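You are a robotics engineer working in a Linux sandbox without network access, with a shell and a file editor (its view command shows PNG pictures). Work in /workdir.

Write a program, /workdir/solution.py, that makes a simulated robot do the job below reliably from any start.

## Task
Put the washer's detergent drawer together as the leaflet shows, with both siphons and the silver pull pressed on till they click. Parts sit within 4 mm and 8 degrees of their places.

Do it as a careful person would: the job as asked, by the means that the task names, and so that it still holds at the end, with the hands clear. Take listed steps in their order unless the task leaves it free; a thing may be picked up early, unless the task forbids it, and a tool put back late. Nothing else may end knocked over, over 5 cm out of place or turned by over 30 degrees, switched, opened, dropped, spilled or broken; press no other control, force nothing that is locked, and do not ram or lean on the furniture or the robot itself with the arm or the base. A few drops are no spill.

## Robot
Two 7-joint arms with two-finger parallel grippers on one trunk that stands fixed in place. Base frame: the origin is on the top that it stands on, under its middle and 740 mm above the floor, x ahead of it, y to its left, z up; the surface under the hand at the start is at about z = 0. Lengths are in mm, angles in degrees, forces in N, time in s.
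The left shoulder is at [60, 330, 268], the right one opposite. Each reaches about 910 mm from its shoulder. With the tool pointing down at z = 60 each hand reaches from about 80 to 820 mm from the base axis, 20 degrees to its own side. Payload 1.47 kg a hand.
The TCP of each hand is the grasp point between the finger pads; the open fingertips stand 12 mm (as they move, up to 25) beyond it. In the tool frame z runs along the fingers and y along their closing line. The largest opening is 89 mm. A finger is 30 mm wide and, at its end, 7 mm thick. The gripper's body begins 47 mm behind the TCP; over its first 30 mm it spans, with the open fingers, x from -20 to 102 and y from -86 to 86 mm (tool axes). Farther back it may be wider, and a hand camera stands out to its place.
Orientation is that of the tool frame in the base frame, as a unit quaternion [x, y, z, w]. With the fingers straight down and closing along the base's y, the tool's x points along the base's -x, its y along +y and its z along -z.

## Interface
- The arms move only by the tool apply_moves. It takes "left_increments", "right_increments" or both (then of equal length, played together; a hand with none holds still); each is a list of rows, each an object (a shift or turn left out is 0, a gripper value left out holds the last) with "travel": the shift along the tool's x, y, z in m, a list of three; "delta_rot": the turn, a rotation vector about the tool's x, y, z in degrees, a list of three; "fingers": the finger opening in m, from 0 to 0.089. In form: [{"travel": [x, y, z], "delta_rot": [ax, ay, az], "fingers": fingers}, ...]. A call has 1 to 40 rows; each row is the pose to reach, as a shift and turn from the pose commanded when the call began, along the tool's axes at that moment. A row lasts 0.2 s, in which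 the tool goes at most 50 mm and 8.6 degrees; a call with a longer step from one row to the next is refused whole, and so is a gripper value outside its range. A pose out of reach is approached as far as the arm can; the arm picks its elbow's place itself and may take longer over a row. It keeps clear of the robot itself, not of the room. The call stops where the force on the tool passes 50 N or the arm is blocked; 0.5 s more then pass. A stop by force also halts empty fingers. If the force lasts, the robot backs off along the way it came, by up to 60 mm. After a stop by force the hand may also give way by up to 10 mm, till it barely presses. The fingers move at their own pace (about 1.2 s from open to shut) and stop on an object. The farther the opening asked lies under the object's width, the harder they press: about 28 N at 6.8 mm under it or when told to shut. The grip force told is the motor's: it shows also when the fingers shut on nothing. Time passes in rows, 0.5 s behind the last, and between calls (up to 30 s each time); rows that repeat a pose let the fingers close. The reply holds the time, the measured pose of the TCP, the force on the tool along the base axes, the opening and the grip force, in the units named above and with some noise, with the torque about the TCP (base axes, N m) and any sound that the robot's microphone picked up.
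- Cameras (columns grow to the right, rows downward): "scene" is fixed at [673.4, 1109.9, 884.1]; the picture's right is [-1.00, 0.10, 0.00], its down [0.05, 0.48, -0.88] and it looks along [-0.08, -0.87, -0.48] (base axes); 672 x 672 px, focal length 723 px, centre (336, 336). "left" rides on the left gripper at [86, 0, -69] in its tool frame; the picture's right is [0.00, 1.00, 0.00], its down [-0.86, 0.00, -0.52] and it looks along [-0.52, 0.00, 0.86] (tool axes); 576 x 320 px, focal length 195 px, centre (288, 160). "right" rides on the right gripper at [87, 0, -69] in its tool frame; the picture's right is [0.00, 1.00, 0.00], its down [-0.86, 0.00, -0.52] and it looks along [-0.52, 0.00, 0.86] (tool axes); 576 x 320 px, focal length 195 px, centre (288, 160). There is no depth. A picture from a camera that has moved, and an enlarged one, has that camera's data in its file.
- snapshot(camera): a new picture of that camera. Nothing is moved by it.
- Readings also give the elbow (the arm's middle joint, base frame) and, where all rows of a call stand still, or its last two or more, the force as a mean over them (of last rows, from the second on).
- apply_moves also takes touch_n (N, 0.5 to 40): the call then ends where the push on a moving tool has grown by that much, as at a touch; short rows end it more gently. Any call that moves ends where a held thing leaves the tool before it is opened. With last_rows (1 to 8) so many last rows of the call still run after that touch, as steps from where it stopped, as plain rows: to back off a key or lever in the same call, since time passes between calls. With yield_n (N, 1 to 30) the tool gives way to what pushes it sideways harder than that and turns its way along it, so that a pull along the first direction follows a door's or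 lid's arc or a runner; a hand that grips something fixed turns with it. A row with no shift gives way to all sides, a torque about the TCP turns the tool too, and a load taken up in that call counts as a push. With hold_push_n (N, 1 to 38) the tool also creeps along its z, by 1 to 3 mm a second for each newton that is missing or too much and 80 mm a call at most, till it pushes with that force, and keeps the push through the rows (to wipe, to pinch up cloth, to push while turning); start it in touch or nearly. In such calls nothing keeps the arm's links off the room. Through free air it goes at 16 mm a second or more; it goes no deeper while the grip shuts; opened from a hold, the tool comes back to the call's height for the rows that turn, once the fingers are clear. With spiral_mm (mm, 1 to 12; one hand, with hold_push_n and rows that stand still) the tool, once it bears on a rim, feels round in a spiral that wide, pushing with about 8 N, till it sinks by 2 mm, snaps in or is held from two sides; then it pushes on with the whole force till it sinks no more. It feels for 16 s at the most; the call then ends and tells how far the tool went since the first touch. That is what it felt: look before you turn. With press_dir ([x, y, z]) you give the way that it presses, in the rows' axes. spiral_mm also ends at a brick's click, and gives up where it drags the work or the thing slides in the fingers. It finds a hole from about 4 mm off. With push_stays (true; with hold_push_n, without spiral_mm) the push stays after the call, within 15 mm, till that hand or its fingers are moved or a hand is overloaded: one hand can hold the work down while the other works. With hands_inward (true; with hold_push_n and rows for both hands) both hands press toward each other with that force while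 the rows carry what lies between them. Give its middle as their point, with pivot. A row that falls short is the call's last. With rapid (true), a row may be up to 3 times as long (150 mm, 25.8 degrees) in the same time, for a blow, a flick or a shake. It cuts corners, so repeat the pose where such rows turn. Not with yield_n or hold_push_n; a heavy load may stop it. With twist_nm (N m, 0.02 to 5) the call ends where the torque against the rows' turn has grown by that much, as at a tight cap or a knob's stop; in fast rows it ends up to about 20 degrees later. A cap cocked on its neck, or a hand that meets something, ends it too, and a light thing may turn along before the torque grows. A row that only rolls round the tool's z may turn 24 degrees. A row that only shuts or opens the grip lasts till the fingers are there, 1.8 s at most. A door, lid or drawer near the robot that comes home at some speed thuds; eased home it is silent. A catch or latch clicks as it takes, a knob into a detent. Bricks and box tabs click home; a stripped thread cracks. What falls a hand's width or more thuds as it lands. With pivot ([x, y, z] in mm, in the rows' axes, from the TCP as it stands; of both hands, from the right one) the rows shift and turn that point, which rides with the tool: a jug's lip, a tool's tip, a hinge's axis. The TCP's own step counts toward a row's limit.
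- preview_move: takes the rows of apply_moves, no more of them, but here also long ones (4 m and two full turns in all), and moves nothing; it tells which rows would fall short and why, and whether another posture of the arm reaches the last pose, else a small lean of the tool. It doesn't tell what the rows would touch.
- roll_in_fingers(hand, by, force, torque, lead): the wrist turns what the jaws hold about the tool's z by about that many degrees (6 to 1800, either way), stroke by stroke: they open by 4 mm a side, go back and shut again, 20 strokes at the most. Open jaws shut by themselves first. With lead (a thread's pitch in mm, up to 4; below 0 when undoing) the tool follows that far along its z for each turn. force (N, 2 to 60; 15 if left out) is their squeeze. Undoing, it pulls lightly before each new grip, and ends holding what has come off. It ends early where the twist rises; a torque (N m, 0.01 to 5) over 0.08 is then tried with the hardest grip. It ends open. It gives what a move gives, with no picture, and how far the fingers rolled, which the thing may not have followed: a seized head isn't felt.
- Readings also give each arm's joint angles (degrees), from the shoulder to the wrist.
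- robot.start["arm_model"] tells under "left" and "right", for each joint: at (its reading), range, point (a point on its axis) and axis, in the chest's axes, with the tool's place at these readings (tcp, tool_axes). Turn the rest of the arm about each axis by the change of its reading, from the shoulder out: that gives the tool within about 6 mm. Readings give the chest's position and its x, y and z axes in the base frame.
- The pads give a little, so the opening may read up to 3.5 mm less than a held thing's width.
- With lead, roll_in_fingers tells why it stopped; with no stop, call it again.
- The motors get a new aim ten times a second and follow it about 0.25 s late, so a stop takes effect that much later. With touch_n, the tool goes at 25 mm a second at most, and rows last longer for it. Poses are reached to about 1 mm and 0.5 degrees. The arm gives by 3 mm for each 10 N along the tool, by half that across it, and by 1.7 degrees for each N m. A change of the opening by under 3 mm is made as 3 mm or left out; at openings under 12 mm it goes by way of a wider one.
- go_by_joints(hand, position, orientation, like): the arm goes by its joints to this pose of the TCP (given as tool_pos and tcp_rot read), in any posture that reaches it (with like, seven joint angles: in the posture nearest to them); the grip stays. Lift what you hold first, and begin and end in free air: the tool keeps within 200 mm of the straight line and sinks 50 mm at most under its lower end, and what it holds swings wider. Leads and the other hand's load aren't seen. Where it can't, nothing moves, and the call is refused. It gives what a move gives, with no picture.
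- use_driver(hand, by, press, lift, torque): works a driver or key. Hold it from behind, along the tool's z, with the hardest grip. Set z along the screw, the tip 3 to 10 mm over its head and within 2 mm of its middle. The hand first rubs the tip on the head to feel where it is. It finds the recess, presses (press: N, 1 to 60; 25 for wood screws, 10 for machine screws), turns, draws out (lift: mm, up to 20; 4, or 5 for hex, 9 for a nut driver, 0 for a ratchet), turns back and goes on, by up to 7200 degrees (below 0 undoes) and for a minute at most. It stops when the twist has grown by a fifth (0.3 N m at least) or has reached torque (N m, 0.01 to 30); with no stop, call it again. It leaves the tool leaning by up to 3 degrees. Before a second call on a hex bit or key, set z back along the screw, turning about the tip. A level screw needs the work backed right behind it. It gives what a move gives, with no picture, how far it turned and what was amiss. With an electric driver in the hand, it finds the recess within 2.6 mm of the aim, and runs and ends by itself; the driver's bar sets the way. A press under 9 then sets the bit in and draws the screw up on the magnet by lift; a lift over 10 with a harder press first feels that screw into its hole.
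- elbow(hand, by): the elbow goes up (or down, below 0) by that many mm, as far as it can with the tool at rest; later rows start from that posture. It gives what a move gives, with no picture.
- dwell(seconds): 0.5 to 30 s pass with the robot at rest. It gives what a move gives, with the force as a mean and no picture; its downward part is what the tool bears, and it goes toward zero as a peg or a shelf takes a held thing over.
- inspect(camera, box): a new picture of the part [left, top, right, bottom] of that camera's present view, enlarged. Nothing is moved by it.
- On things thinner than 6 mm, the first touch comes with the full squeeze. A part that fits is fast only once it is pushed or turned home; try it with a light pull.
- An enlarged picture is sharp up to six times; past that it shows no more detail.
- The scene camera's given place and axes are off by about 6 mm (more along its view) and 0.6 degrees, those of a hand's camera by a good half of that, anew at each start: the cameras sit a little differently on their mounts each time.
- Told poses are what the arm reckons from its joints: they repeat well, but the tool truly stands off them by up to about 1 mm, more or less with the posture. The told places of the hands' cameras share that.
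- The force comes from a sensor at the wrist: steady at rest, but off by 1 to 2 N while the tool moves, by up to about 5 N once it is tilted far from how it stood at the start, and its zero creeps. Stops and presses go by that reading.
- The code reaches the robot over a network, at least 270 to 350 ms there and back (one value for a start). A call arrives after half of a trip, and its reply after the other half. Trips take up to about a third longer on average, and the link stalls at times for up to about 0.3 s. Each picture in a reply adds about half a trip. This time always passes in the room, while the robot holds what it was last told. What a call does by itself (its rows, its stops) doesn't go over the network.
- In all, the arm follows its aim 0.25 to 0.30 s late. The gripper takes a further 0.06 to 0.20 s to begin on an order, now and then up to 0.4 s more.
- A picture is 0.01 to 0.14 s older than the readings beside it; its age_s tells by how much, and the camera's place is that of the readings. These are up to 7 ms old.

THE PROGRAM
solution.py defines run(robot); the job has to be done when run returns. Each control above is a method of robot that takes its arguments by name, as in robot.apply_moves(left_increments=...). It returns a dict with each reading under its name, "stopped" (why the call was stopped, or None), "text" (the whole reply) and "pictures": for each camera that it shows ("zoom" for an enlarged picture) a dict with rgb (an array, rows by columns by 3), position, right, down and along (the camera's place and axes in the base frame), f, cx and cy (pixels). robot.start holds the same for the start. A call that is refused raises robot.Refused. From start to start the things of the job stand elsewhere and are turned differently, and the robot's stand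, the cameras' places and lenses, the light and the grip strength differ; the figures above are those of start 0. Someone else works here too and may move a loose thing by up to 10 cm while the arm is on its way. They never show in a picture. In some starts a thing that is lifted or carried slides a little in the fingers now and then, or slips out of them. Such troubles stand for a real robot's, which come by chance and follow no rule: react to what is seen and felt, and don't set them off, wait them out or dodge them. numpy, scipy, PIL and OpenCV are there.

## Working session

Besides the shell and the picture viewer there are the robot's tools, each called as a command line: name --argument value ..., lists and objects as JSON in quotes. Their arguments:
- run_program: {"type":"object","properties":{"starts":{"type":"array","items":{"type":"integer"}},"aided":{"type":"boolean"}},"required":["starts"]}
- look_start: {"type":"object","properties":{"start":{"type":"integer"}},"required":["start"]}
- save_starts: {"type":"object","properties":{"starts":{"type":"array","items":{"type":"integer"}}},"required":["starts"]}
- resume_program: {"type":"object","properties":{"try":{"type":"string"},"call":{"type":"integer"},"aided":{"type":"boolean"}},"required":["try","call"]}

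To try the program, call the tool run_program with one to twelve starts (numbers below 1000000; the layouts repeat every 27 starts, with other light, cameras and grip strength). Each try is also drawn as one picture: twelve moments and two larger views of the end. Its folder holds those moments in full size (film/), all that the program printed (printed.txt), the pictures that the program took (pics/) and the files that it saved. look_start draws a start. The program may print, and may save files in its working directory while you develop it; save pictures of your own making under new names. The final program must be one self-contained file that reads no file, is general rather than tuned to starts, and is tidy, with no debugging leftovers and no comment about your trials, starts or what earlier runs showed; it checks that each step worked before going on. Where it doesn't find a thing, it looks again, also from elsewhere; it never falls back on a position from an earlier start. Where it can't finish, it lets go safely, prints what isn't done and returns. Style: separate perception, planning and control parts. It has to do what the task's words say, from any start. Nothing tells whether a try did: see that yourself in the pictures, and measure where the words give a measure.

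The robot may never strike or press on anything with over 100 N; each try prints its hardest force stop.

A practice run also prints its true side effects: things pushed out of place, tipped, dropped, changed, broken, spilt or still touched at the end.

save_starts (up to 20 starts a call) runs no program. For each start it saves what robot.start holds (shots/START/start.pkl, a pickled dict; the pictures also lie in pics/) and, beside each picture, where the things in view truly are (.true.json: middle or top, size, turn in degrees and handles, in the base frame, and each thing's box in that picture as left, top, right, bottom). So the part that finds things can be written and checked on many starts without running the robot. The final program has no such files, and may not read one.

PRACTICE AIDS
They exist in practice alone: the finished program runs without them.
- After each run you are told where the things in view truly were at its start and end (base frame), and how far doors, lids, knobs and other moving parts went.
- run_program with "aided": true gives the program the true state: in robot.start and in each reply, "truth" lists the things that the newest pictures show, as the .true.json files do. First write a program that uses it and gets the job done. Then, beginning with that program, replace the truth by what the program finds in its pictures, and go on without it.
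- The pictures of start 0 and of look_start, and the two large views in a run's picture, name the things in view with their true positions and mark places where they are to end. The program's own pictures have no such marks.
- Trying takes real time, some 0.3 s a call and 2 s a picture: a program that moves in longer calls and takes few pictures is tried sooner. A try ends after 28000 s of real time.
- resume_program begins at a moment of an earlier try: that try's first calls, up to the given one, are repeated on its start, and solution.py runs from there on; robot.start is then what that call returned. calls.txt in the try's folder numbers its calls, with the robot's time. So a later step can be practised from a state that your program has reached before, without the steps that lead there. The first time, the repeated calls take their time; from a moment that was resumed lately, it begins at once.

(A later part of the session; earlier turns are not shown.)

```bash
cd /workdir && cat src/grasp.py
```

```text
HANDOVER = 7.0  # what passing a part to the other hand costs, against steep tools, tight berths and strained postures


@dataclass
class Grip:
    """A way to hold a part: the tool's pose in the part's frame, and the faces between the pads."""
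    hold: np.ndarray
    pinch: Pinch
    cost: float = 0.0
    skims: bool = False  # the part is so flat that the fingertips have to feel for what it lies on
    plays: tuple = (8, 5, 3)  # how far each finger may stand off the part before it closes
    skew: np.ndarray = field(default_factory=pose)  # how the closing fingers turn the part, in its own frame
    mishaps: int = 0

    @property
    def width(self):
        return self.pinch.width

    @property
    def kind(self):
        return self.hold[:3, :3].round(2).tobytes(), self.pinch

    def opening(self, play):
        return round(np.clip(self.width + 2 * play, NARROW, FULL_OPENING))


@dataclass
class Goal:
    """A pose for a part, and the heights over it from which the part may be let go."""
    pose: np.ndarray
    cost: float = 0.0
    drops: tuple = (0,)


@dataclass
class Berth:
    """Where the tool stands to take a part, to let it go or to push it."""
    tool: np.ndarray
    opening: float
    cost: float
    goal: Goal = None
    drop: float = 0.0
    posture: np.ndarray = None


@dataclass
class Transfer:
    """How an arm takes a part, and where it leaves it unless it passes it to the other hand."""
    reach: Reach
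    grip: Grip
    taking: Berth
    leaving: Berth
    cost: float


@dataclass
class Meeting:
    """Where one hand holds a part out, and where the other waits to take it in a new grip."""
    giving: Berth
    waiting: Berth
    grip: Grip
    cost: float


def cheapest(options):
    return min(filter(None, options), key=lambda option: option.cost, default=None)


def lean(grip, at):
    """How far the tool leans when it holds a part that is in this pose."""
    return angle(at[:3, :3] @ grip.hold[:3, 2], -Z)


def finger_axes(part, pinch):
    """The tool's axes, in the part's frame, for each way to come at a pinch from above; and how awkward that way is."""
    up = part.pose[2, :3]
    spins = np.degrees(np.arctan2(-up[0], up[1])) + np.arange(0, 180, 15) if part.twins > 2 and not pinch.axis[2] else [0]
    for spin, flip in itertools.product(spins, SIDES):
        closing = flip * turn(Z, spin) @ pinch.axis
        slope = abs(up @ closing)
        for roll in np.arange(-180, 180, 7.5) if slope < (0.3 if part.twins > 2 else 0.75) else ():
            ahead = turn(closing, roll) @ (-Y if pinch.axis[2] else -Z)
            if (tilt := angle(ahead, -up)) < 63:
                yield np.c_[cross(closing, ahead), closing, ahead], (tilt / 35) ** 2 + 6 * slope


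def grips(part):
    """The ways to take hold of a part as it lies; those like ways that were tried before cost more."""
    up, found = part.pose[2, :3], []
    for pinch in part.pinches:
        tip, height = fingertip(pinch.width), up @ pinch.spot - (part.shape.skin @ up).min()
        for axes, cost in finger_axes(part, pinch):
            tool = part.pose @ pose(pinch.spot - tip * axes[:, 2], axes)
            cost += pinch.cost + 3 * sum(np.max(gap(tool, earlier)) < 25 for earlier in part.tried)
            for depth, aside in itertools.product(pinch.depths, (0, -6, 6, -11, 11)):
                overlap = 0.6 * (max(pinch.depths) - depth) + (aside / 8) ** 2
                found.append(Grip(pose(pinch.spot + axes @ (aside, 0, depth - tip), axes), pinch, cost + overlap))
            if height < 8 and abs(up @ axes[:, 1]) < 0.15:
                corner = np.clip(-100 * up @ axes[:, 0], -15, 15), 0, tip
                hold = pose(pinch.spot + (4 - height) * up - axes @ corner, axes)
                found.append(Grip(hold, pinch, cost + 2, skims=True))
    return found


def fishing_grips(part):
    """Grips for a part that is hemmed in: with hardly any play, or askew so that the closing fingers turn it square."""
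    found = []
    for grip, by in itertools.product(grips(part), (0, -8, 8, -16, 16, -24, 24)):
        if not by or lean(grip, part.pose) < 10:
            skew = pose(grip.pinch.spot, turn(part.pose[2, :3], by)) @ pose(-np.array(grip.pinch.spot))
            found.append(replace(grip, cost=grip.cost + abs(by) / 8, plays=(8, 5, 3, 1.5), skew=skew))
    return found


def fits(part, grip, opening):
    """Whether the fingers go round the part at this opening, and shut on the faces that they are meant for."""
    def nearest(hold, points):
        points = apply(hold, points)
        near = np.linalg.norm(points - part.shape.middle, axis=1) < part.shape.radius + 9
        return part.shape.distance(points[near]).min(initial=9)

    return (nearest(grip.hold, hand_skin(round(grip.width + 3), True)) > 0.8
            and nearest(grip.skew @ grip.hold, hand_skin(opening)) >= min(grip.plays) / 2)


def roomiest(terrain, at, grip, suits=lambda opening: True):
    """The berth at a part's pose with the opening that leaves the fingers most room, or None if there is no room."""
    options, tool = [], at @ grip.hold
    if not (spare := terrain.leeway(apply(tool, hand_skin(round(grip.width), True)))):
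        return None
    for play in grip.plays:
        opening = grip.opening(play)
        room = min(play, spare, terrain.leeway(apply(tool, hand_skin(opening))))
        if room and suits(opening):
            options.append(Berth(tool, opening, 6 / room))
            if room == play:
                break
    return cheapest(options)


def reachable(reach, berth):
    """The berth with the arm's posture, if the arm gets there straight down from above."""
    posture, cost = reach.posture(berth.tool)
    if posture is None or reach.posture(shifted(berth.tool, 80 * Z), posture)[1] > 2.5:
        return None
    return replace(berth, posture=posture, cost=berth.cost + cost)


def takings(reach, part, options, rating=lambda grip: grip.cost, per_kind=3, per_pinch=np.inf):
    """Those of the grips in which an arm can take a part as it lies, with their berths, in the order of a rating."""
    found = collections.Counter()
    for grip in sorted((grip for grip in options if rating(grip) < np.inf), key=rating):
        if found[grip.kind] < per_kind and found[grip.pinch] < per_pinch:
            berth = roomiest(reach.terrain, part.pose @ grip.skew, grip, functools.partial(fits, part, grip))
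            if berth := berth and reachable(reach, berth):
                found.update((grip.kind, grip.pinch))
                yield grip, berth


def plan_leaving(reach, grip, goals):
    """The best berth from which a part that is held in this grip comes to one of the goals."""
    lowest = apply(goals[0].pose @ grip.hold, hand_skin(round(grip.width)))[:, 2].min() if goals else 0
    berths = []
    for goal in goals[:300]:
        options = []
        for drop in (d for d in goal.drops if d + lowest > 1):
            if berth := roomiest(reach.terrain, shifted(goal.pose, drop * Z), grip):
                options.append(replace(berth, goal=goal, drop=drop, cost=berth.cost + goal.cost + drop / 6))
                if berth.cost <= 2:
                    break
        berths += [cheapest(options)] if options else []
        if len(berths) > 40:
            break
    within_reach = filter(None, (reachable(reach, berth) for berth in sorted(berths, key=lambda b: b.cost)))
    return cheapest(itertools.islice(within_reach, 8))


def loaded_skin(part, grip):
    return np.vstack([hand_skin(round(grip.width)), apply(inverse(grip.hold), part.shape.skin)])


def seats(part):
    """The goals at which a part is fitted."""
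    drops = tuple(range(0, max(int(part.lead_in) - 9, 1), 4))
    return [Goal(part.base.pose @ pose(part.seat, turn(Z, spin)), 0, drops)
            for spin in np.linspace(0, 360, part.twins, endpoint=False)]


def awkwardness(part, grip):
    """What it costs to fit a part in this grip, with a leaning tool or a camera that sees it at a grazing angle."""
    tilt, steepness = lean(grip, np.eye(4)), 30 if part.twins > 2 or part.pose[2, 2] < 0.5 else 15
    grazing = _ramp(unit(apply(grip.hold, CAMERA[:3, 3]))[2], 0.65, 0.3)
    return grip.cost + (tilt / steepness) ** 2 + 2 * grazing if tilt < 70 else np.inf


def plan_fitting(reach, part):
    """The best way for one arm to take a part straight to its seat."""
    found, rating = [], functools.partial(awkwardness, part)
    for count, (grip, taking) in enumerate(takings(reach, part, grips(part), rating)):
        if count > (30 if found else 90) or (found and rating(grip) + 2 > cheapest(found).cost):
            break
        if leaving := plan_leaving(reach, grip, seats(part)):
            found.append(Transfer(reach, grip, taking, leaving, rating(grip) + taking.cost + leaving.cost))
    for transfer in sorted(found, key=lambda t: t.cost)[:4]:
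        taking, leaving = transfer.taking, transfer.leaving
        if (reach.route(taking.tool, taking.posture, hand_skin(taking.opening))
                and reach.route(leaving.tool, leaving.posture, loaded_skin(part, transfer.grip),
                                (taking.tool, taking.posture))):
            return transfer
    return None


def apart(first, second):
    """Whether two hands keep clear of each other in these grips on one part, shut or a little open."""
    between = inverse(first.hold) @ second.hold
    return between[2, 2] < 0.4 and all(
        hand_shape(first.opening(a)).distance(apply(between, hand_skin(second.opening(b), tips_only))).min() > 4
        for a, b, tips_only in ((0, 0, True), (0, 6, False), (6, 0, False)))


def second_grips(part, held, rests, rating):
    """Grips for a second hand on a part that is held, with the tool upright in one of the part's ways of lying."""
    options = [grip for rest in rests for grip in grips(replace(part, pose=pose(rot=rest), tried=[]))
               if not grip.skims and lean(grip, pose(rot=rest)) < 25]
    found = collections.Counter()
    for grip in sorted(options, key=rating)[:900]:
        if found[grip.kind] < 1 and apart(held, grip) and fits(part, grip, grip.opening(6)):
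            found[grip.kind] += 1
            yield replace(grip, cost=rating(grip))


def seat_grips(reach, part, held):
    """The grips in which an arm can take a part over from the other hand and fit it."""
    rating = functools.partial(awkwardness, replace(part, pose=np.eye(4)))
    for grip in itertools.islice(second_grips(part, held, part.rests[:1], rating), 12):
        if leaving := plan_leaving(reach, grip, seats(part)):
            yield replace(grip, cost=grip.cost + leaving.cost)


def stand_off(part):
    """How far a hand stands back from its grip on a part that the other holds."""
    return max(110, part.shape.radius + 45)


def meeting_poses(giver, part, held, grip):
    """Free poses in the air between the arms for a part that two hands hold, with each tool pointing inward and down."""
    first, second, options = held.hold[:3, 2], grip.hold[:3, 2], []
    skins = np.vstack([apply(g.hold @ pose(-back * Z), hand_skin(g.opening(6))[::5]) for g in (held, grip)
                       for back in np.linspace(0, stand_off(part), 3)] + [part.shape.skin[::5]]) - part.shape.middle
    inward = -np.sign(giver.arm.shoulder[1]) * Y
    across = Rotation.align_vectors(inward, first - second)[0].as_matrix()
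    for roll, slant, yaw in itertools.product(range(0, 360, 20), (0, -25, 25), (0, -25, 25)):
        rot = turn(Z, yaw) @ turn(X, slant) @ turn(Y, roll) @ across
        tools, lowest = np.stack([first, second]) @ rot.T, (skins @ rot[2]).min()
        for x, y, extra in itertools.product((450, 380, 520), (0, -130, 130), (0, 70, 160)) if tools[:, 2].max() < 0.1 else ():
            middle = np.array([x, y, TRAVEL_HEIGHT + 15 + extra - lowest])
            strain = (abs(slant) + abs(yaw)) / 50 + np.linalg.norm(middle - (450, 0, 100)) / 100 + tools[:, 2].sum()
            options.append((strain, middle, rot))
    for _, middle, rot in sorted(options, key=lambda option: option[0]):
        if giver.terrain.headroom(middle + skins @ rot.T, 26) > 24:
            yield pose(middle - rot @ part.shape.middle, rot)


def plan_meeting(giver, taker, part, held, grip, origin):
    """The best place for the arms to meet, with ways to it that are free."""
    back, found = pose(-stand_off(part) * Z), []
    for at in itertools.islice(meeting_poses(giver, part, held, grip), 500):
        tools = at @ held.hold, at @ grip.hold
        (offer, strain), (take, stretch) = giver.posture(tools[0]), taker.posture(tools[1])
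        if np.isfinite(strain + stretch) and giver.posture(tools[0] @ back, offer)[1] < 2.5:
            waiting, beside = tools[1] @ back, Reach(taker.hand, taker.terrain, offer)
            wait, shift = beside.posture(waiting, take)
            if (shift < 2.5 and giver.route(tools[0], offer, loaded_skin(part, held), origin)
                    and beside.route(waiting, wait, hand_skin(grip.opening(6)))):
                found.append(Meeting(Berth(tools[0], held.opening(6), strain, posture=offer),
                                     Berth(waiting, grip.opening(6), stretch, posture=wait),
                                     grip, HANDOVER + grip.cost + (strain + stretch) / 2))
        if len(found) == 5:
            break
    return cheapest(found)


def plan_handover(giver, taker, part, held, origin=None, back=True):
    """A meeting after which the other hand can fit the part or, if it may go `back`, return it in a better grip."""
    options = sorted(itertools.islice(seat_grips(taker, part, held), 4), key=lambda grip: grip.cost)
    if back:
        others = itertools.islice(second_grips(part, held, part.rests, lambda grip: grip.cost), 20)
        returns = (replace(grip, cost=grip.cost + HANDOVER) for grip in others if any(seat_grips(giver, part, grip)))
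        options = itertools.chain(options, itertools.islice(returns, 4))
    return next(filter(None, (plan_meeting(giver, taker, part, held, grip, origin) for grip in options)), None)


def plan_passing(giver, taker, part, back):
    """A good way for one arm to take a part and pass it to the other."""
    options, found = takings(giver, part, grips(part), per_kind=2, per_pinch=12), []
    for grip, taking in sorted(options, key=lambda option: option[0].cost + option[1].cost)[:3 if back else None]:
        if found and (back or grip.cost + taking.cost + HANDOVER + 6 > cheapest(found).cost or len(found) > 12):
            break
        if giver.route(taking.tool, taking.posture, hand_skin(taking.opening)):
            if meeting := plan_handover(giver, taker, part, grip, (taking.tool, taking.posture), back):
                found.append(Transfer(giver, grip, taking, None, grip.cost + taking.cost + meeting.cost))
    return cheapest(found)


def plan_fishing(reach, part):
    """The best way for an arm to get hold of a part at all, whatever it can do with it then."""
    options = itertools.islice(takings(reach, part, fishing_grips(part), per_kind=1), 20)
    return cheapest(Transfer(reach, grip, taking, None, grip.cost + taking.cost) for grip, taking in options)


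def plan_transfer(reaches, part):
    """The best way to begin with a part; the second arm, and passing it between both, count where the first is awkward."""
    first, second = reaches
    best = plan_fitting(first, part)
    if not best or best.cost > 6:
        other = plan_fitting(second, part)
        best = cheapest([best, other and replace(other, cost=other.cost + 2)])
    for back in (False, True):
        if not best or best.cost > (2 + 2 * back) * HANDOVER:
            best = cheapest([best, plan_passing(first, second, part, back), plan_passing(second, first, part, back)])
    return best or plan_fishing(first, part) or plan_fishing(second, part)


def free_spots(terrain, part, rest, boards):
    """Goals at which a part lies on a board in a given way, those with most room around them first."""
    goals, shape = [], part.shape
    ring = 50 * unit([v for v in itertools.product((-1, 0, 1), (-1, 0, 1), (0,))])
    for yaw in range(0, 360, 30):
        rot = turn(Z, yaw) @ rest
        body = (shape.skin[::3] - shape.middle) @ rot.T
        lift = -((shape.skin - shape.middle) @ rot[2]).min()
        for board, x, y in itertools.product(boards, range(-75, 76, 25), range(-100, 101, 25)):
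            middle = np.r_[apply(board.pose, (x, y, 0))[:2], BOARD_TOP + lift]
            if terrain.height(middle + 1.2 * body).min() > BOARD_TOP - 1 > terrain.height(middle + body, 12).max() - 2:
                crowding = np.abs(terrain.height(middle + ring, 26) - BOARD_TOP).mean() / 10
                way = np.linalg.norm(middle - part.pose[:3, 3])
                goals.append(Goal(pose(middle - rot @ shape.middle, rot), crowding + np.hypot(x, y) / 100 + way / 150, (0, 3)))
    return sorted(goals, key=lambda goal: goal.cost)


def plan_setting_down(reach, part, grip, boards):
    """A berth from which a held part comes to lie on a board, in the way that leans the tool least."""
    rests = [rest @ turn(Z, 360 * k / part.twins) for rest in part.rests for k in range(part.twins)]
    for rest in sorted((r for r in rests if lean(grip, pose(rot=r)) < 70), key=lambda r: lean(grip, pose(rot=r)))[:3]:
        if berth := plan_leaving(reach, grip, free_spots(reach.terrain, part, rest, boards)):
            return berth
    return None


def plan_poke(reach, tip, headings, path=(np.zeros(3),)):
    """The best berth for shut fingers that point down at a spot and go on by each of the path's shifts."""
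    berths = []
    for heading in headings:
        tool = pose(tip + fingertip(0) * Z, tool_down(heading))
        room = min(reach.terrain.leeway(apply(shifted(tool, by), hand_skin(0))) for by in path)
        berths.append(room and reachable(reach, Berth(tool, 0, 6 / room)))
    return cheapest(berths)


def free_ways(terrain, part):
    """Level paths along which a part can be drawn, those that lead to most room first."""
    points, options = apply(part.pose, part.shape.skin), []
    ring = 0.6 * turn(Z, np.arange(0, 360, 20)[:, None]) @ X * part.shape.radius + part.middle

    def snags(by):
        return (terrain.height(points + by) > points[:, 2] + 3).sum()

    for heading, length in itertools.product(yaw_of(part.base.pose) + np.arange(0, 360, 15), (8, 16, 25, 35)):
        path = np.linspace(0, length, length // 3 + 1)[:, None] * turn(Z, heading)[:, 0]
        outward = np.linalg.norm((part.middle + path[-1] - TABLE_MIDDLE)[:2] / (200, 500))
        if max(map(snags, path)) <= snags(path[0]) + 2 and (outward < 1.2 or path[-1] @ (part.middle - TABLE_MIDDLE) < 0):
            crowding = sum(np.minimum(terrain.height(ring + path[-1], margin), 40).mean() for margin in (8, 18, 26))
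            options.append((crowding - length / 10, path))
    return [path for _, path in sorted(options, key=lambda option: option[0])]


def plan_dragging(reach, part):
    """A berth on top of a part that is hemmed in, and a level way from there to where the fingers get round it."""
    points, found = apply(part.pose, part.shape.skin), []
    ridge = points[points[:, 2] > points[:, 2].max() - 4]
    along = np.linalg.svd(ridge - ridge.mean(axis=0), full_matrices=False)[2][0]
    spots = [ridge.mean(axis=0) + k * part.shape.radius * along for k in (0, -0.4, 0.4)]
    headings = yaw_of(part.base.pose) + np.arange(0, 360, 45)
    for path in free_ways(reach.terrain, part):
        if len(found) < 6 and all(np.linalg.norm(path[-1] - way) > 7 for _, _, way in found):
            if berth := next(filter(None, (plan_poke(reach, spot, headings, path) for spot in spots)), None):
                taking = plan_fishing(reach, replace(part, pose=shifted(part.pose, path[-1])))
                found.append((taking.cost if taking else 100, berth, path[-1]))
    return min(found, key=lambda option: option[0], default=(0, None, None))[1:]
```

```bash
cd /workdir && cat src/geom.py src/kin.py src/room.py
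```

```text
"""Assembles the washer's detergent drawer. Lengths are in mm, angles in degrees, poses are 4 x 4 matrices."""
import collections
import contextlib
import functools
import itertools
from dataclasses import dataclass, field, replace

import cv2
import numpy as np
from scipy.spatial.transform import Rotation

cv2.setNumThreads(1)

# ======================================================================================================================
# Geometry
# ======================================================================================================================
X, Y, Z = np.eye(3)


def unit(v):
    v = np.asarray(v, float)
    return v / np.maximum(np.linalg.norm(v, axis=-1, keepdims=True), 1e-12)


def cross(a, b):
    return a[..., [1, 2, 0]] * b[..., [2, 0, 1]] - a[..., [2, 0, 1]] * b[..., [1, 2, 0]]


def turn(axis, by=1.0):
    """Rotation matrix of the rotation vector axis * by."""
    return Rotation.from_rotvec(np.asarray(axis, float) * by, degrees=True).as_matrix()


def rotvec(rot):
    return Rotation.from_matrix(rot).as_rotvec(degrees=True)


def pose(position=(0, 0, 0), rot=None):
    out = np.eye(4)
    out[:3, 3] = position
    if rot is not None:
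        out[:3, :3] = rot
    return out


def inverse(t):
    return pose(-t[:3, :3].T @ t[:3, 3], t[:3, :3].T)


def apply(t, points):
    return np.asarray(points, float) @ t[:3, :3].T + t[:3, 3]


def shifted(t, by):
    return pose(t[:3, 3] + by, t[:3, :3])


def nudged(t, twist):
    """The pose shifted by twist[:3] and turned about its own origin by twist[3:], both in the outer frame."""
    return pose(t[:3, 3] + twist[:3], turn(twist[3:]) @ t[:3, :3])


def twist_between(a, b):
    return np.r_[b[:3, 3] - a[:3, 3], rotvec(b[:3, :3] @ a[:3, :3].T)]


def gap(a, b):
    """Distance and angle between two poses."""
    twist = twist_between(a, b)
    return np.linalg.norm(twist[:3]), np.linalg.norm(twist[3:])


def yaw_of(t):
    return np.degrees(np.arctan2(t[1, 0], t[0, 0]))


def angle(a, b):
    return np.degrees(np.arccos(np.clip(np.dot(a, b), -1, 1)))


class Box:
    """A block given by its extents, optionally placed by a pose; `bevel` rounds its edges (along x, y and z)."""

    def __init__(self, xs, ys, zs, bevel=0.3, at=None):
        limits = np.sort(np.array([xs, ys, zs], float), axis=1)
        self.half = (limits[:, 1] - limits[:, 0]) / 2
        self.frame = (np.eye(4) if at is None else at) @ pose(limits.mean(axis=1))
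        self.bevel = np.broadcast_to(bevel, 3)

    def planes(self):
        normals = np.vstack([self.frame[:3, :3].T, -self.frame[:3, :3].T])
        return normals, normals @ self.frame[:3, 3] + np.tile(self.half, 2)

    def distance(self, points):
        over = np.abs(apply(inverse(self.frame), points)) - self.half
        return np.linalg.norm(np.maximum(over, 0), axis=-1) + np.minimum(over.max(axis=-1), 0)

    def skin(self, step):
        axes = [np.linspace(-h, h, int(np.ceil(2 * h / step)) + 1) for h in self.half]
        grid = np.stack(np.meshgrid(*axes), -1).reshape(-1, 3)
        return apply(self.frame, grid[(np.abs(grid) >= self.half - 1e-6).any(axis=1)])

    def edges(self, step):
        """Rows of: centre of the rounding, tangent, both faces' normals, radius, limb side (0 for a true edge)."""
        rows, axes = [], self.frame[:3, :3].T
        for k, (a, b) in itertools.product(range(3), itertools.product((-1, 1), repeat=2)):
            i, j, r = (k + 1) % 3, (k + 2) % 3, self.bevel[k]
            length = max(self.half[k] - max(self.bevel[i], self.bevel[j]), 0)
            count = max(int(2 * length / step + 0.6), 2 if length > 0.8 else 0)
            for s in ((np.arange(count) + 0.5) / max(count, 1) * 2 - 1) * length:
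                centre = s * axes[k] + a * (self.half[i] - r) * axes[i] + b * (self.half[j] - r) * axes[j]
                rows.append(np.r_[self.frame[:3, 3] + centre, axes[k], a * axes[i], b * axes[j], r, 0])
        return rows


class Rod:
    """An upright cylinder."""

    def __init__(self, x, y, radius, zs, bevel=0.3):
        self.centre = np.array([x, y, np.mean(zs)])
        self.radius, self.half, self.bevel = radius, abs(zs[1] - zs[0]) / 2, bevel

    @staticmethod
    def _ring(count):
        angles = np.arange(count) * 2 * np.pi / count
        return np.c_[np.cos(angles), np.sin(angles), 0 * angles]

    def planes(self):
        normals = np.vstack([self._ring(12), Z, -Z])
        return normals, normals @ self.centre + np.r_[np.full(12, 0.965 * self.radius), self.half, self.half]

    def distance(self, points):
        d = points - self.centre
        over = np.stack([np.hypot(d[..., 0], d[..., 1]) - self.radius, np.abs(d[..., 2]) - self.half], -1)
        return np.linalg.norm(np.maximum(over, 0), axis=-1) + np.minimum(over.max(axis=-1), 0)

    def skin(self, step):
        ring = self._ring(max(8, int(2 * np.pi * self.radius / step))) * self.radius
        heights = np.linspace(-self.half, self.half, int(np.ceil(2 * self.half / step)) + 1)
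        return self.centre + np.vstack([ring + h * Z for h in heights] + [self.half * Z, -self.half * Z])

    def edges(self, step):
        rows, r = [], self.bevel
        for out, end in itertools.product(self._ring(2 * int(np.pi * self.radius / step + 3.77)), (-1, 1)):
            centre = self.centre + (self.radius - r) * out + end * (self.half - r) * Z
            rows.append(np.r_[centre, cross(Z, out), out, end * Z, r, 0])
        count = int(2 * self.half / step + 0.77)
        for s, side in itertools.product(((np.arange(count) + 0.5) / count * 2 - 1) * (self.half - r), (-1, 1)):
            rows.append(np.r_[self.centre + s * Z, Z, X, Y, self.radius, side])
        return rows


class Shape:
    """A union of convex solids; of a pale one, the faces that look up are brighter than what shows beside them."""

    def __init__(self, solids, step=3.0, pale=False):
        self.solids, self.step, self.pale = solids, step, pale
        planes = [s.planes() for s in solids]
        self.normals = np.vstack([n for n, _ in planes]).astype(np.float32)
        self.offsets = np.concatenate([d for _, d in planes]).astype(np.float32)
        self.first_plane = np.cumsum([0] + [len(d) for _, d in planes[:-1]])
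        self.skin = np.vstack([s.skin(6.0) for s in solids])
        self.low, self.high = self.skin.min(axis=0), self.skin.max(axis=0)
        self.middle = (self.low + self.high) / 2
        self.radius = np.linalg.norm(self.skin - self.middle, axis=1).max()
        self._edges = None

    def distance(self, points):
        return np.min([s.distance(points) for s in self.solids], axis=0)

    @property
    def edges(self):
        """Samples of the convex edges and round limbs that lie on the union's surface."""
        if self._edges is None:
            rows = np.array([row for s in self.solids for row in s.edges(self.step)])
            centre, n1, n2, r, limb = rows[:, :3], rows[:, 6:9], rows[:, 9:12], rows[:, 12:13], rows[:, 13] != 0
            corner = centre + r * (n1 + n2)
            beside = [corner + 0.1 * (a * n1 + b * n2) for a, b in ((1, 1), (1, -1), (-1, 1))]
            free = np.all([self.distance(p) > 0 for p in beside], axis=0)
            self._edges = rows[np.where(limb, self.distance(centre + (r + 0.1) * X) > 0, free)]
        return self._edges

    def pierced(self, eye, points, beyond=False):
        """Whether the lines of sight from eye to the points (or on past them) pass through the shape."""
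        room = self.offsets - self.normals @ eye.astype(np.float32)
        rate = (points - eye).astype(np.float32) @ self.normals.T
        with np.errstate(divide="ignore", invalid="ignore"):
            at = room / rate
        enter = np.maximum.reduceat(np.where(rate < 0, at, 0), self.first_plane, axis=1)
        leave = np.minimum.reduceat(np.where(rate >= 0, at, np.inf), self.first_plane, axis=1)
        return (np.maximum(enter, 0) < np.minimum(leave, np.inf if beyond else 1)).any(axis=1)

    def visible_edges(self, eye):
        """Points, tangents and outward directions of the edges seen from eye, and which of them are outline."""
        e = self.edges
        centre, tangent, n1, n2, r, side = e[:, :3], e[:, 3:6], e[:, 6:9], e[:, 9:12], e[:, 12:13], e[:, 13]
        sight = unit(eye - centre)
        across = unit(cross(tangent, sight))
        f1, f2, limb = (n1 * sight).sum(1), (n2 * sight).sum(1), side != 0
        across *= np.where(limb, side, np.sign((across * (n1 + n2)).sum(1)))[:, None]
        contour = limb | (f1 * f2 < 0)
        points = centre + r * np.where(contour[:, None], across, unit(n1 + n2))
        probe = np.where(limb[:, None], centre + (r + 0.2) * across, centre + (r + 0.1) * (n1 + n2))
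        crease = (np.minimum(f1, f2) > 0) & (r[:, 0] < 2)
        index = np.flatnonzero((contour | crease) & (np.abs((tangent * sight).sum(1)) < 0.97))
        index = index[~self.pierced(eye, probe[index])]
        outline = contour[index] & ~self.pierced(eye, probe[index] + 0.6 * across[index], beyond=True)
        return points[index], tangent[index], across[index], outline, index


# ======================================================================================================================
# Planning
# ======================================================================================================================
def _spin(axis, angles):
    """Rotation matrices about the y (1) or z (2) axis for an array of angles in radians."""
    i, j = (axis + 1) % 3, (axis + 2) % 3
    out = np.zeros(np.shape(angles) + (3, 3))
    out[..., axis, axis] = 1
    out[..., i, i] = out[..., j, j] = np.cos(angles)
    out[..., j, i] = np.sin(angles)
    out[..., i, j] = -out[..., j, i]
    return out


class Arm:
    """Kinematics of one arm, whose joints turn about z, y, z, y, z, y, z when it stands straight up."""
    BALL_RADII = np.array([80, 80, 85, 65, 62, 60, 60, 68, 60, 52, 58, 58])

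    def __init__(self, model, chest):
        points, axes = np.array(model["point"] + [model["tcp"]]), unit(model["axis"])
        tool = np.array(model["tool_axes"]).T
        for j, reading in enumerate(model["at"]):
            undo = turn(axes[j], -reading)
            points[j + 1:] = (points[j + 1:] - points[j]) @ undo.T + points[j]
            axes[j + 1:], tool = axes[j + 1:] @ undo.T, undo @ tool
        self.signs, self.tool = np.round(axes.sum(axis=1)), np.round(tool)
        self.shoulder = points[0] + chest
        self.upper, self.fore, self.hand = points[3] - points[0], points[4] - points[3], points[7] - points[4]
        self.limits = np.array(model["range"]).T

    def forward(self, postures):
        """Tool poses and the centres of the balls that wrap the links, for an array of postures."""
        q = np.radians(postures) * self.signs
        r3 = _spin(2, q[..., 0]) @ _spin(1, q[..., 1]) @ _spin(2, q[..., 2])
        r4 = r3 @ _spin(1, q[..., 3])
        r6 = r4 @ _spin(2, q[..., 4]) @ _spin(1, q[..., 5])
        elbow = self.shoulder + r3 @ self.upper
        wrist = elbow + r4 @ self.fore
        tools = np.tile(np.eye(4), q.shape[:-1] + (1, 1))
        tools[..., :3, :3], tools[..., :3, 3] = r6 @ _spin(2, q[..., 6]) @ self.tool, wrist + r6 @ self.hand
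        balls = [self.shoulder + (elbow - self.shoulder) * s for s in (0.3, 0.65, 1)]
        balls += [wrist - r4[..., 2] * back for back in (280, 210, 140, 70, 0)]
        balls += [tools[..., :3, 3] - tools[..., :3, 2] * back for back in (260, 205, 140, 85)]
        return tools, np.stack(balls, axis=-2)

    def stops(self, start, end):
        """Postures on the way from one to another, so close together that the robot takes the direct way between them."""
        path = np.linspace(start, end, 21)
        tcp = self.forward(path)[0][:, :3, 3]
        bow = np.linalg.norm(tcp - np.linspace(tcp[0], tcp[-1], 21), axis=1).max()
        if bow < 110 and tcp[:, 2].min() > tcp[[0, -1], 2].min() - 30 and np.abs(end - start).max() < 160:
            return [end]
        # With the upper arm upright two joints are in line, and the posture that the robot picks is uncertain.
        middle = path[max(range(6, 15), key=lambda k: min(abs(path[k, 1]), 15) - abs(k - 10))]
        return self.stops(start, middle) + self.stops(middle, end)

    def housing(self, postures):
        """Points on the shoulder's housing, which stands out to the inner side."""
        q = np.radians(postures) * self.signs
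        ring = _spin(1, np.radians(np.arange(0, 360, 30))) @ (47 * X)
        outline = np.vstack([ring + 120 * Z * (ring[:, 2:] > 0)] + [(x, 0, z) for x in (-47, 47) for z in range(15, 125, 15)])
        points = np.vstack([outline + y * self.signs[0] * Y for y in (45, 65, 82, 98, 113, 128)])
        return self.shoulder + points @ (_spin(2, q[..., 0]) @ _spin(1, q[..., 1])).swapaxes(-1, -2)

    def inverse(self, tool, spare=6.0):
        """All postures (sampled over the last joint) that reach a tool pose and keep `spare` off the joints' ends."""
        q7 = np.radians(np.arange(-174, 175, 3.0))
        r6 = tool[:3, :3] @ self.tool.T @ _spin(2, -q7)
        wrist = tool[:3, 3] - self.shoulder - r6 @ self.hand
        a, b = np.linalg.norm(self.upper), np.linalg.norm(self.fore)
        found = []
        with np.errstate(invalid="ignore"):
            bend = np.arccos(((wrist ** 2).sum(1) - a * a - b * b) / (2 * a * b))
            q4 = bend + np.arctan2(*self.upper[::2]) - np.arctan2(*self.fore[::2])
            w4 = _spin(1, -q4) @ self.upper + self.fore
            w6 = np.einsum("nji,nj->ni", r6, wrist)
            for branch, flip in itertools.product((-1, 1), repeat=2):
                q6 = branch * np.arccos(w4[:, 2] / np.hypot(w6[:, 0], w6[:, 2])) - np.arctan2(w6[:, 0], w6[:, 2])
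                u = np.einsum("nij,nj->ni", _spin(1, q6), w6)
                q5 = np.arctan2(0, w4[:, 0]) - np.arctan2(u[:, 1], u[:, 0])
                r3 = r6 @ _spin(1, -q6) @ _spin(2, -q5) @ _spin(1, -q4)
                q1 = np.arctan2(flip * r3[:, 1, 2], flip * r3[:, 0, 2])
                q3 = np.arctan2(flip * r3[:, 2, 1], -flip * r3[:, 2, 0])
                found.append(np.c_[q1, flip * np.arccos(r3[:, 2, 2]), q3, q4, q5, q6, q7])
            q = (np.degrees(np.vstack(found)) * self.signs + 180) % 360 - 180
            return q[((q > self.limits[0] + spare) & (q < self.limits[1] - spare)).all(axis=1)]


TRAVEL_HEIGHT = 84  # over every part, wherever it may have been put


class Terrain:
    """A height map of things, which are thereby solid down to the table, and copies of it widened by margins."""
    MARGINS = (0, 1, 2, 3, 5, 8, 12, 18, 26)

    def __init__(self, things):
        extent = np.vstack([TABLE_MIDDLE] + [apply(thing.pose, thing.shape.skin) for thing in things])[:, :2].astype(int)
        self.corner, self.size = extent.min(axis=0) - 32, np.ptp(extent, axis=0) + 64
        top = np.zeros(self.size, np.float32)
        for thing in things:
            for solid in thing.shape.solids:
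                self._draw(top, solid, thing.pose)
        self.maps = {0: top}
        for inner, outer in zip(self.MARGINS, self.MARGINS[1:]):
            disc = cv2.getStructuringElement(cv2.MORPH_ELLIPSE, (2 * (outer - inner) + 1,) * 2)
            self.maps[outer] = cv2.dilate(self.maps[inner], disc)

    def _draw(self, top, solid, at):
        cells = self._cells(apply(at, solid.skin(400.0)))
        low, high = np.maximum(np.min(cells, axis=1) - 2, 0), np.minimum(np.max(cells, axis=1) + 3, self.size)
        x, y = np.ogrid[low[0]:high[0], low[1]:high[1]]
        normals, offsets = solid.planes()
        normals = normals @ at[:3, :3].T
        above, below = np.inf, -np.inf
        for normal, offset in zip(normals, offsets + normals @ at[:3, 3]):
            room = offset - normal[0] * (x + self.corner[0]) - normal[1] * (y + self.corner[1])
            if normal[2] >= 0:
                above = np.minimum(above, room / (normal[2] + 1e-9))
            else:
                below = np.maximum(below, room / normal[2])
        patch = top[low[0]:high[0], low[1]:high[1]]
        np.maximum(patch, np.where(above > below, above, 0), out=patch)

    def _cells(self, points):
        return tuple(np.clip((points[..., k] - self.corner[k] + 0.5).astype(int), 0, self.size[k] - 1) for k in (0, 1))

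    def height(self, points, margin=0):
        return self.maps[margin][self._cells(points)]

    def headroom(self, points, margin=0):
        """The least height of the points over what lies within the margin around them."""
        return (points[..., 2] - self.height(points, margin)).min(axis=-1)

    def leeway(self, points):
        """The widest margin that the points keep sideways, or 0 if they touch something."""
        cells, kept = self._cells(points), 0
        for margin in self.MARGINS[1:6]:
            if (points[:, 2] - self.maps[margin][cells]).min() < 1.5:
                break
            kept = margin
        return kept


class Reach:
    """Where one arm can go among the things, the robot's columns and mast, and the other arm in a given posture."""
    UNDERSIDE = unit([v for v in itertools.product((-1, 0, 1), (-1, 0, 1), (-1, 0)) if any(v)])

    def __init__(self, hand, terrain, beside):
        self.hand, self.arm, self.terrain, other = hand, hand.arm, terrain, hand.other.arm
        # Till the tall leaflet has been found, the shoulder's housing is kept turned away from the table.
        self.least_turn = -180 if terrain.maps[0].max() > 200 else 20
        columns = [np.r_[arm.shoulder[:2], z] for arm in (self.arm, other) for z in (30, 110, 190, 270)]
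        columns += [(-20, 0, z) for z in range(30, 700, 80)]
        tool, balls = other.forward(beside)
        self.balls = np.vstack([columns, balls, apply(tool, [CAMERA[:3, 3], 10 * Z])])
        self.radii = np.r_[np.full(len(columns), 70), Arm.BALL_RADII, 45, 60]

    def clearance(self, postures):
        """How far the links of each posture keep from the things and from the rest of the robot."""
        balls, housing = self.arm.forward(postures)[1], self.arm.housing(postures)
        margins = Terrain.MARGINS[::-1]
        margin = np.select([self.terrain.headroom(housing, m) > 8 for m in margins], margins, -20)
        underside = Arm.BALL_RADII[:9, None, None] * self.UNDERSIDE
        underside[:2, :, 2] *= 0.75  # the upper arm is wider than it is thick
        gaps = np.linalg.norm(balls[:, :, None] - self.balls, axis=-1) - Arm.BALL_RADII[:, None] - self.radii
        gaps[:, :5, :4] = np.inf
        links = self.terrain.headroom(balls[:, :9, None] + underside, 18).min(axis=1)
        return np.min([np.maximum(2 * margin - 10, margin / 2), links, gaps.min(axis=(1, 2))], axis=0)

    def off_robot(self, points):
        return (np.linalg.norm(points[..., None, :] - self.balls, axis=-1) > self.radii + 5).all()

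    def posture(self, tool, near=None):
        """The best free posture for a tool pose, and its cost: with the elbow up, or else close to `near`."""
        spare, twist = (10, 95) if near is None else (4, max(95, abs(near[2]) + 15))
        q = self.arm.inverse(tool, spare)
        q = q[(q[:, 0] > self.least_turn) & (np.abs(q[:, 2]) < twist) & (q[:, 3] > 12) & (q[:, 3] < 160)]
        if not len(q) or not self.off_robot(apply(tool, hand_skin(FULL_OPENING)[::12])):
            return None, np.inf
        if near is None:
            balls = self.arm.forward(q)[1]
            line, elbow = unit(balls[:, 7] - self.arm.shoulder), balls[:, 2] - self.arm.shoulder
            side = unit(cross(Z, line))
            swivel = np.degrees(np.arctan2((elbow * side).sum(1), (elbow * cross(line, side)).sum(1)))
            cost = (swivel / 20) ** 2 + (q[:, 2] / 90) ** 2 + (q[:, 4] / 110) ** 2 + np.abs(q - self.hand.joints).sum(axis=1) / 300
            cost += np.clip([np.abs(q[:, 6]) - 140, 35 - q[:, 3], 30 - q[:, 5]], 0, None).sum(axis=0) / 12
        else:
            cost = np.abs(q - near).max(axis=1) / 20
        best = np.argsort(cost)[:30]
        room = self.clearance(q[best])
        cramp = 3 * _ramp(room, 40, 0) + 12 * _ramp(room, 9, 0) if near is None else 0
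        cost = np.where((room >= 1) & (cost[best] < 5), cost[best] + cramp, np.inf)
        return (q[best[cost.argmin()]], cost.min()) if np.isfinite(cost.min()) else (None, np.inf)

    def sweep_clear(self, start, end, skin):
        """Whether the arm, and the points that ride with its tool, pass high and free from one posture to another."""
        path = np.linspace(start, end, int(np.abs(end - start).max() / 2) + 2)
        tools, room = self.arm.forward(path)[0], self.clearance(path)
        points = skin @ tools[:, :3, :3].transpose(0, 2, 1) + tools[:, None, :3, 3]
        return (points[..., 2].min() > TRAVEL_HEIGHT and (self.terrain.headroom(points, 26) > 22).all()
                and (room > min(5, room[0] - 2)).all() and self.off_robot(points[1:, ::8]))

    def route(self, goal, posture, skin, origin=None):
        """The lowest free way to a tool pose, if any: a pose to rise to, and the postures from there to above the goal."""
        here, joints = origin or (self.hand.tool, self.hand.joints)
        for vias in ([], [self.hand.home]):
            for level in TRAVEL_HEIGHT + np.array([3, 12, 25, 50, 90, 140, 200, 260]):
                risen, over = (shifted(t, max(0, level - apply(t, skin)[:, 2].min()) * Z) for t in (here, goal))
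                start, strain = self.posture(risen, joints) if risen[2, 3] > here[2, 3] else (joints, 0)
                end, stretch = self.posture(over, posture)
                stops = [start] + vias + [end]
                if np.isfinite(strain + stretch) and all(self.sweep_clear(a, b, skin) for a, b in zip(stops, stops[1:])):
                    return risen, stops[1:]
        return None


def tool_down(heading, pitch=0.0):
    """The tool pointing down with its camera facing `heading`; a pitch tips the fingers the way that it faces."""
    return turn(Z, heading) @ turn(Y, 180 - pitch)


def plan_view(reach, target, distance, earlier, skin, hiding, variety):
    """A tool pose and posture that show the target from another side than the earlier camera poses did.

    With a `variety` over 0 the camera is to be turned differently as well; below 0 the wrist is spared.
    """
    here, options = reach.hand.tool @ CAMERA, []
    for heading, pitch in itertools.product(range(0, 360, 30), (-30, -15, 0, 15, 30)):
        rot = tool_down(heading, pitch) @ CAMERA[:3, :3]
        for across, down, extra in itertools.product((-0.6, 0, 0.6), (-0.35, 0), (0, 60, 140)):
            sight = rot @ unit([across, down, 1])
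            if sight[2] > -0.66:
                continue
            fresh = min([np.linalg.norm(sight - unit(target - c[:3, 3])) + max(variety, 0) * np.linalg.norm(rot - c[:3, :3])
                         for c in earlier], default=-sight[2])
            score = min(fresh, 0.8 + 3 * max(variety, 0)) + min(variety, 0) * np.linalg.norm(rot - here[:3, :3])
            options.append((score - extra / 250 - abs(pitch) / 400, pose(target - (distance + extra) * sight, rot)))
    for _, camera in sorted(options, key=lambda option: -option[0]):
        tool = camera @ inverse(CAMERA)
        points = apply(tool, skin)
        if points[:, 2].min() > TRAVEL_HEIGHT + 3 and reach.terrain.headroom(points, 26) > 30 and not hiding(camera[:3, 3]):
            posture, cost = reach.posture(tool)
            if cost < 4:
                yield tool, posture
```

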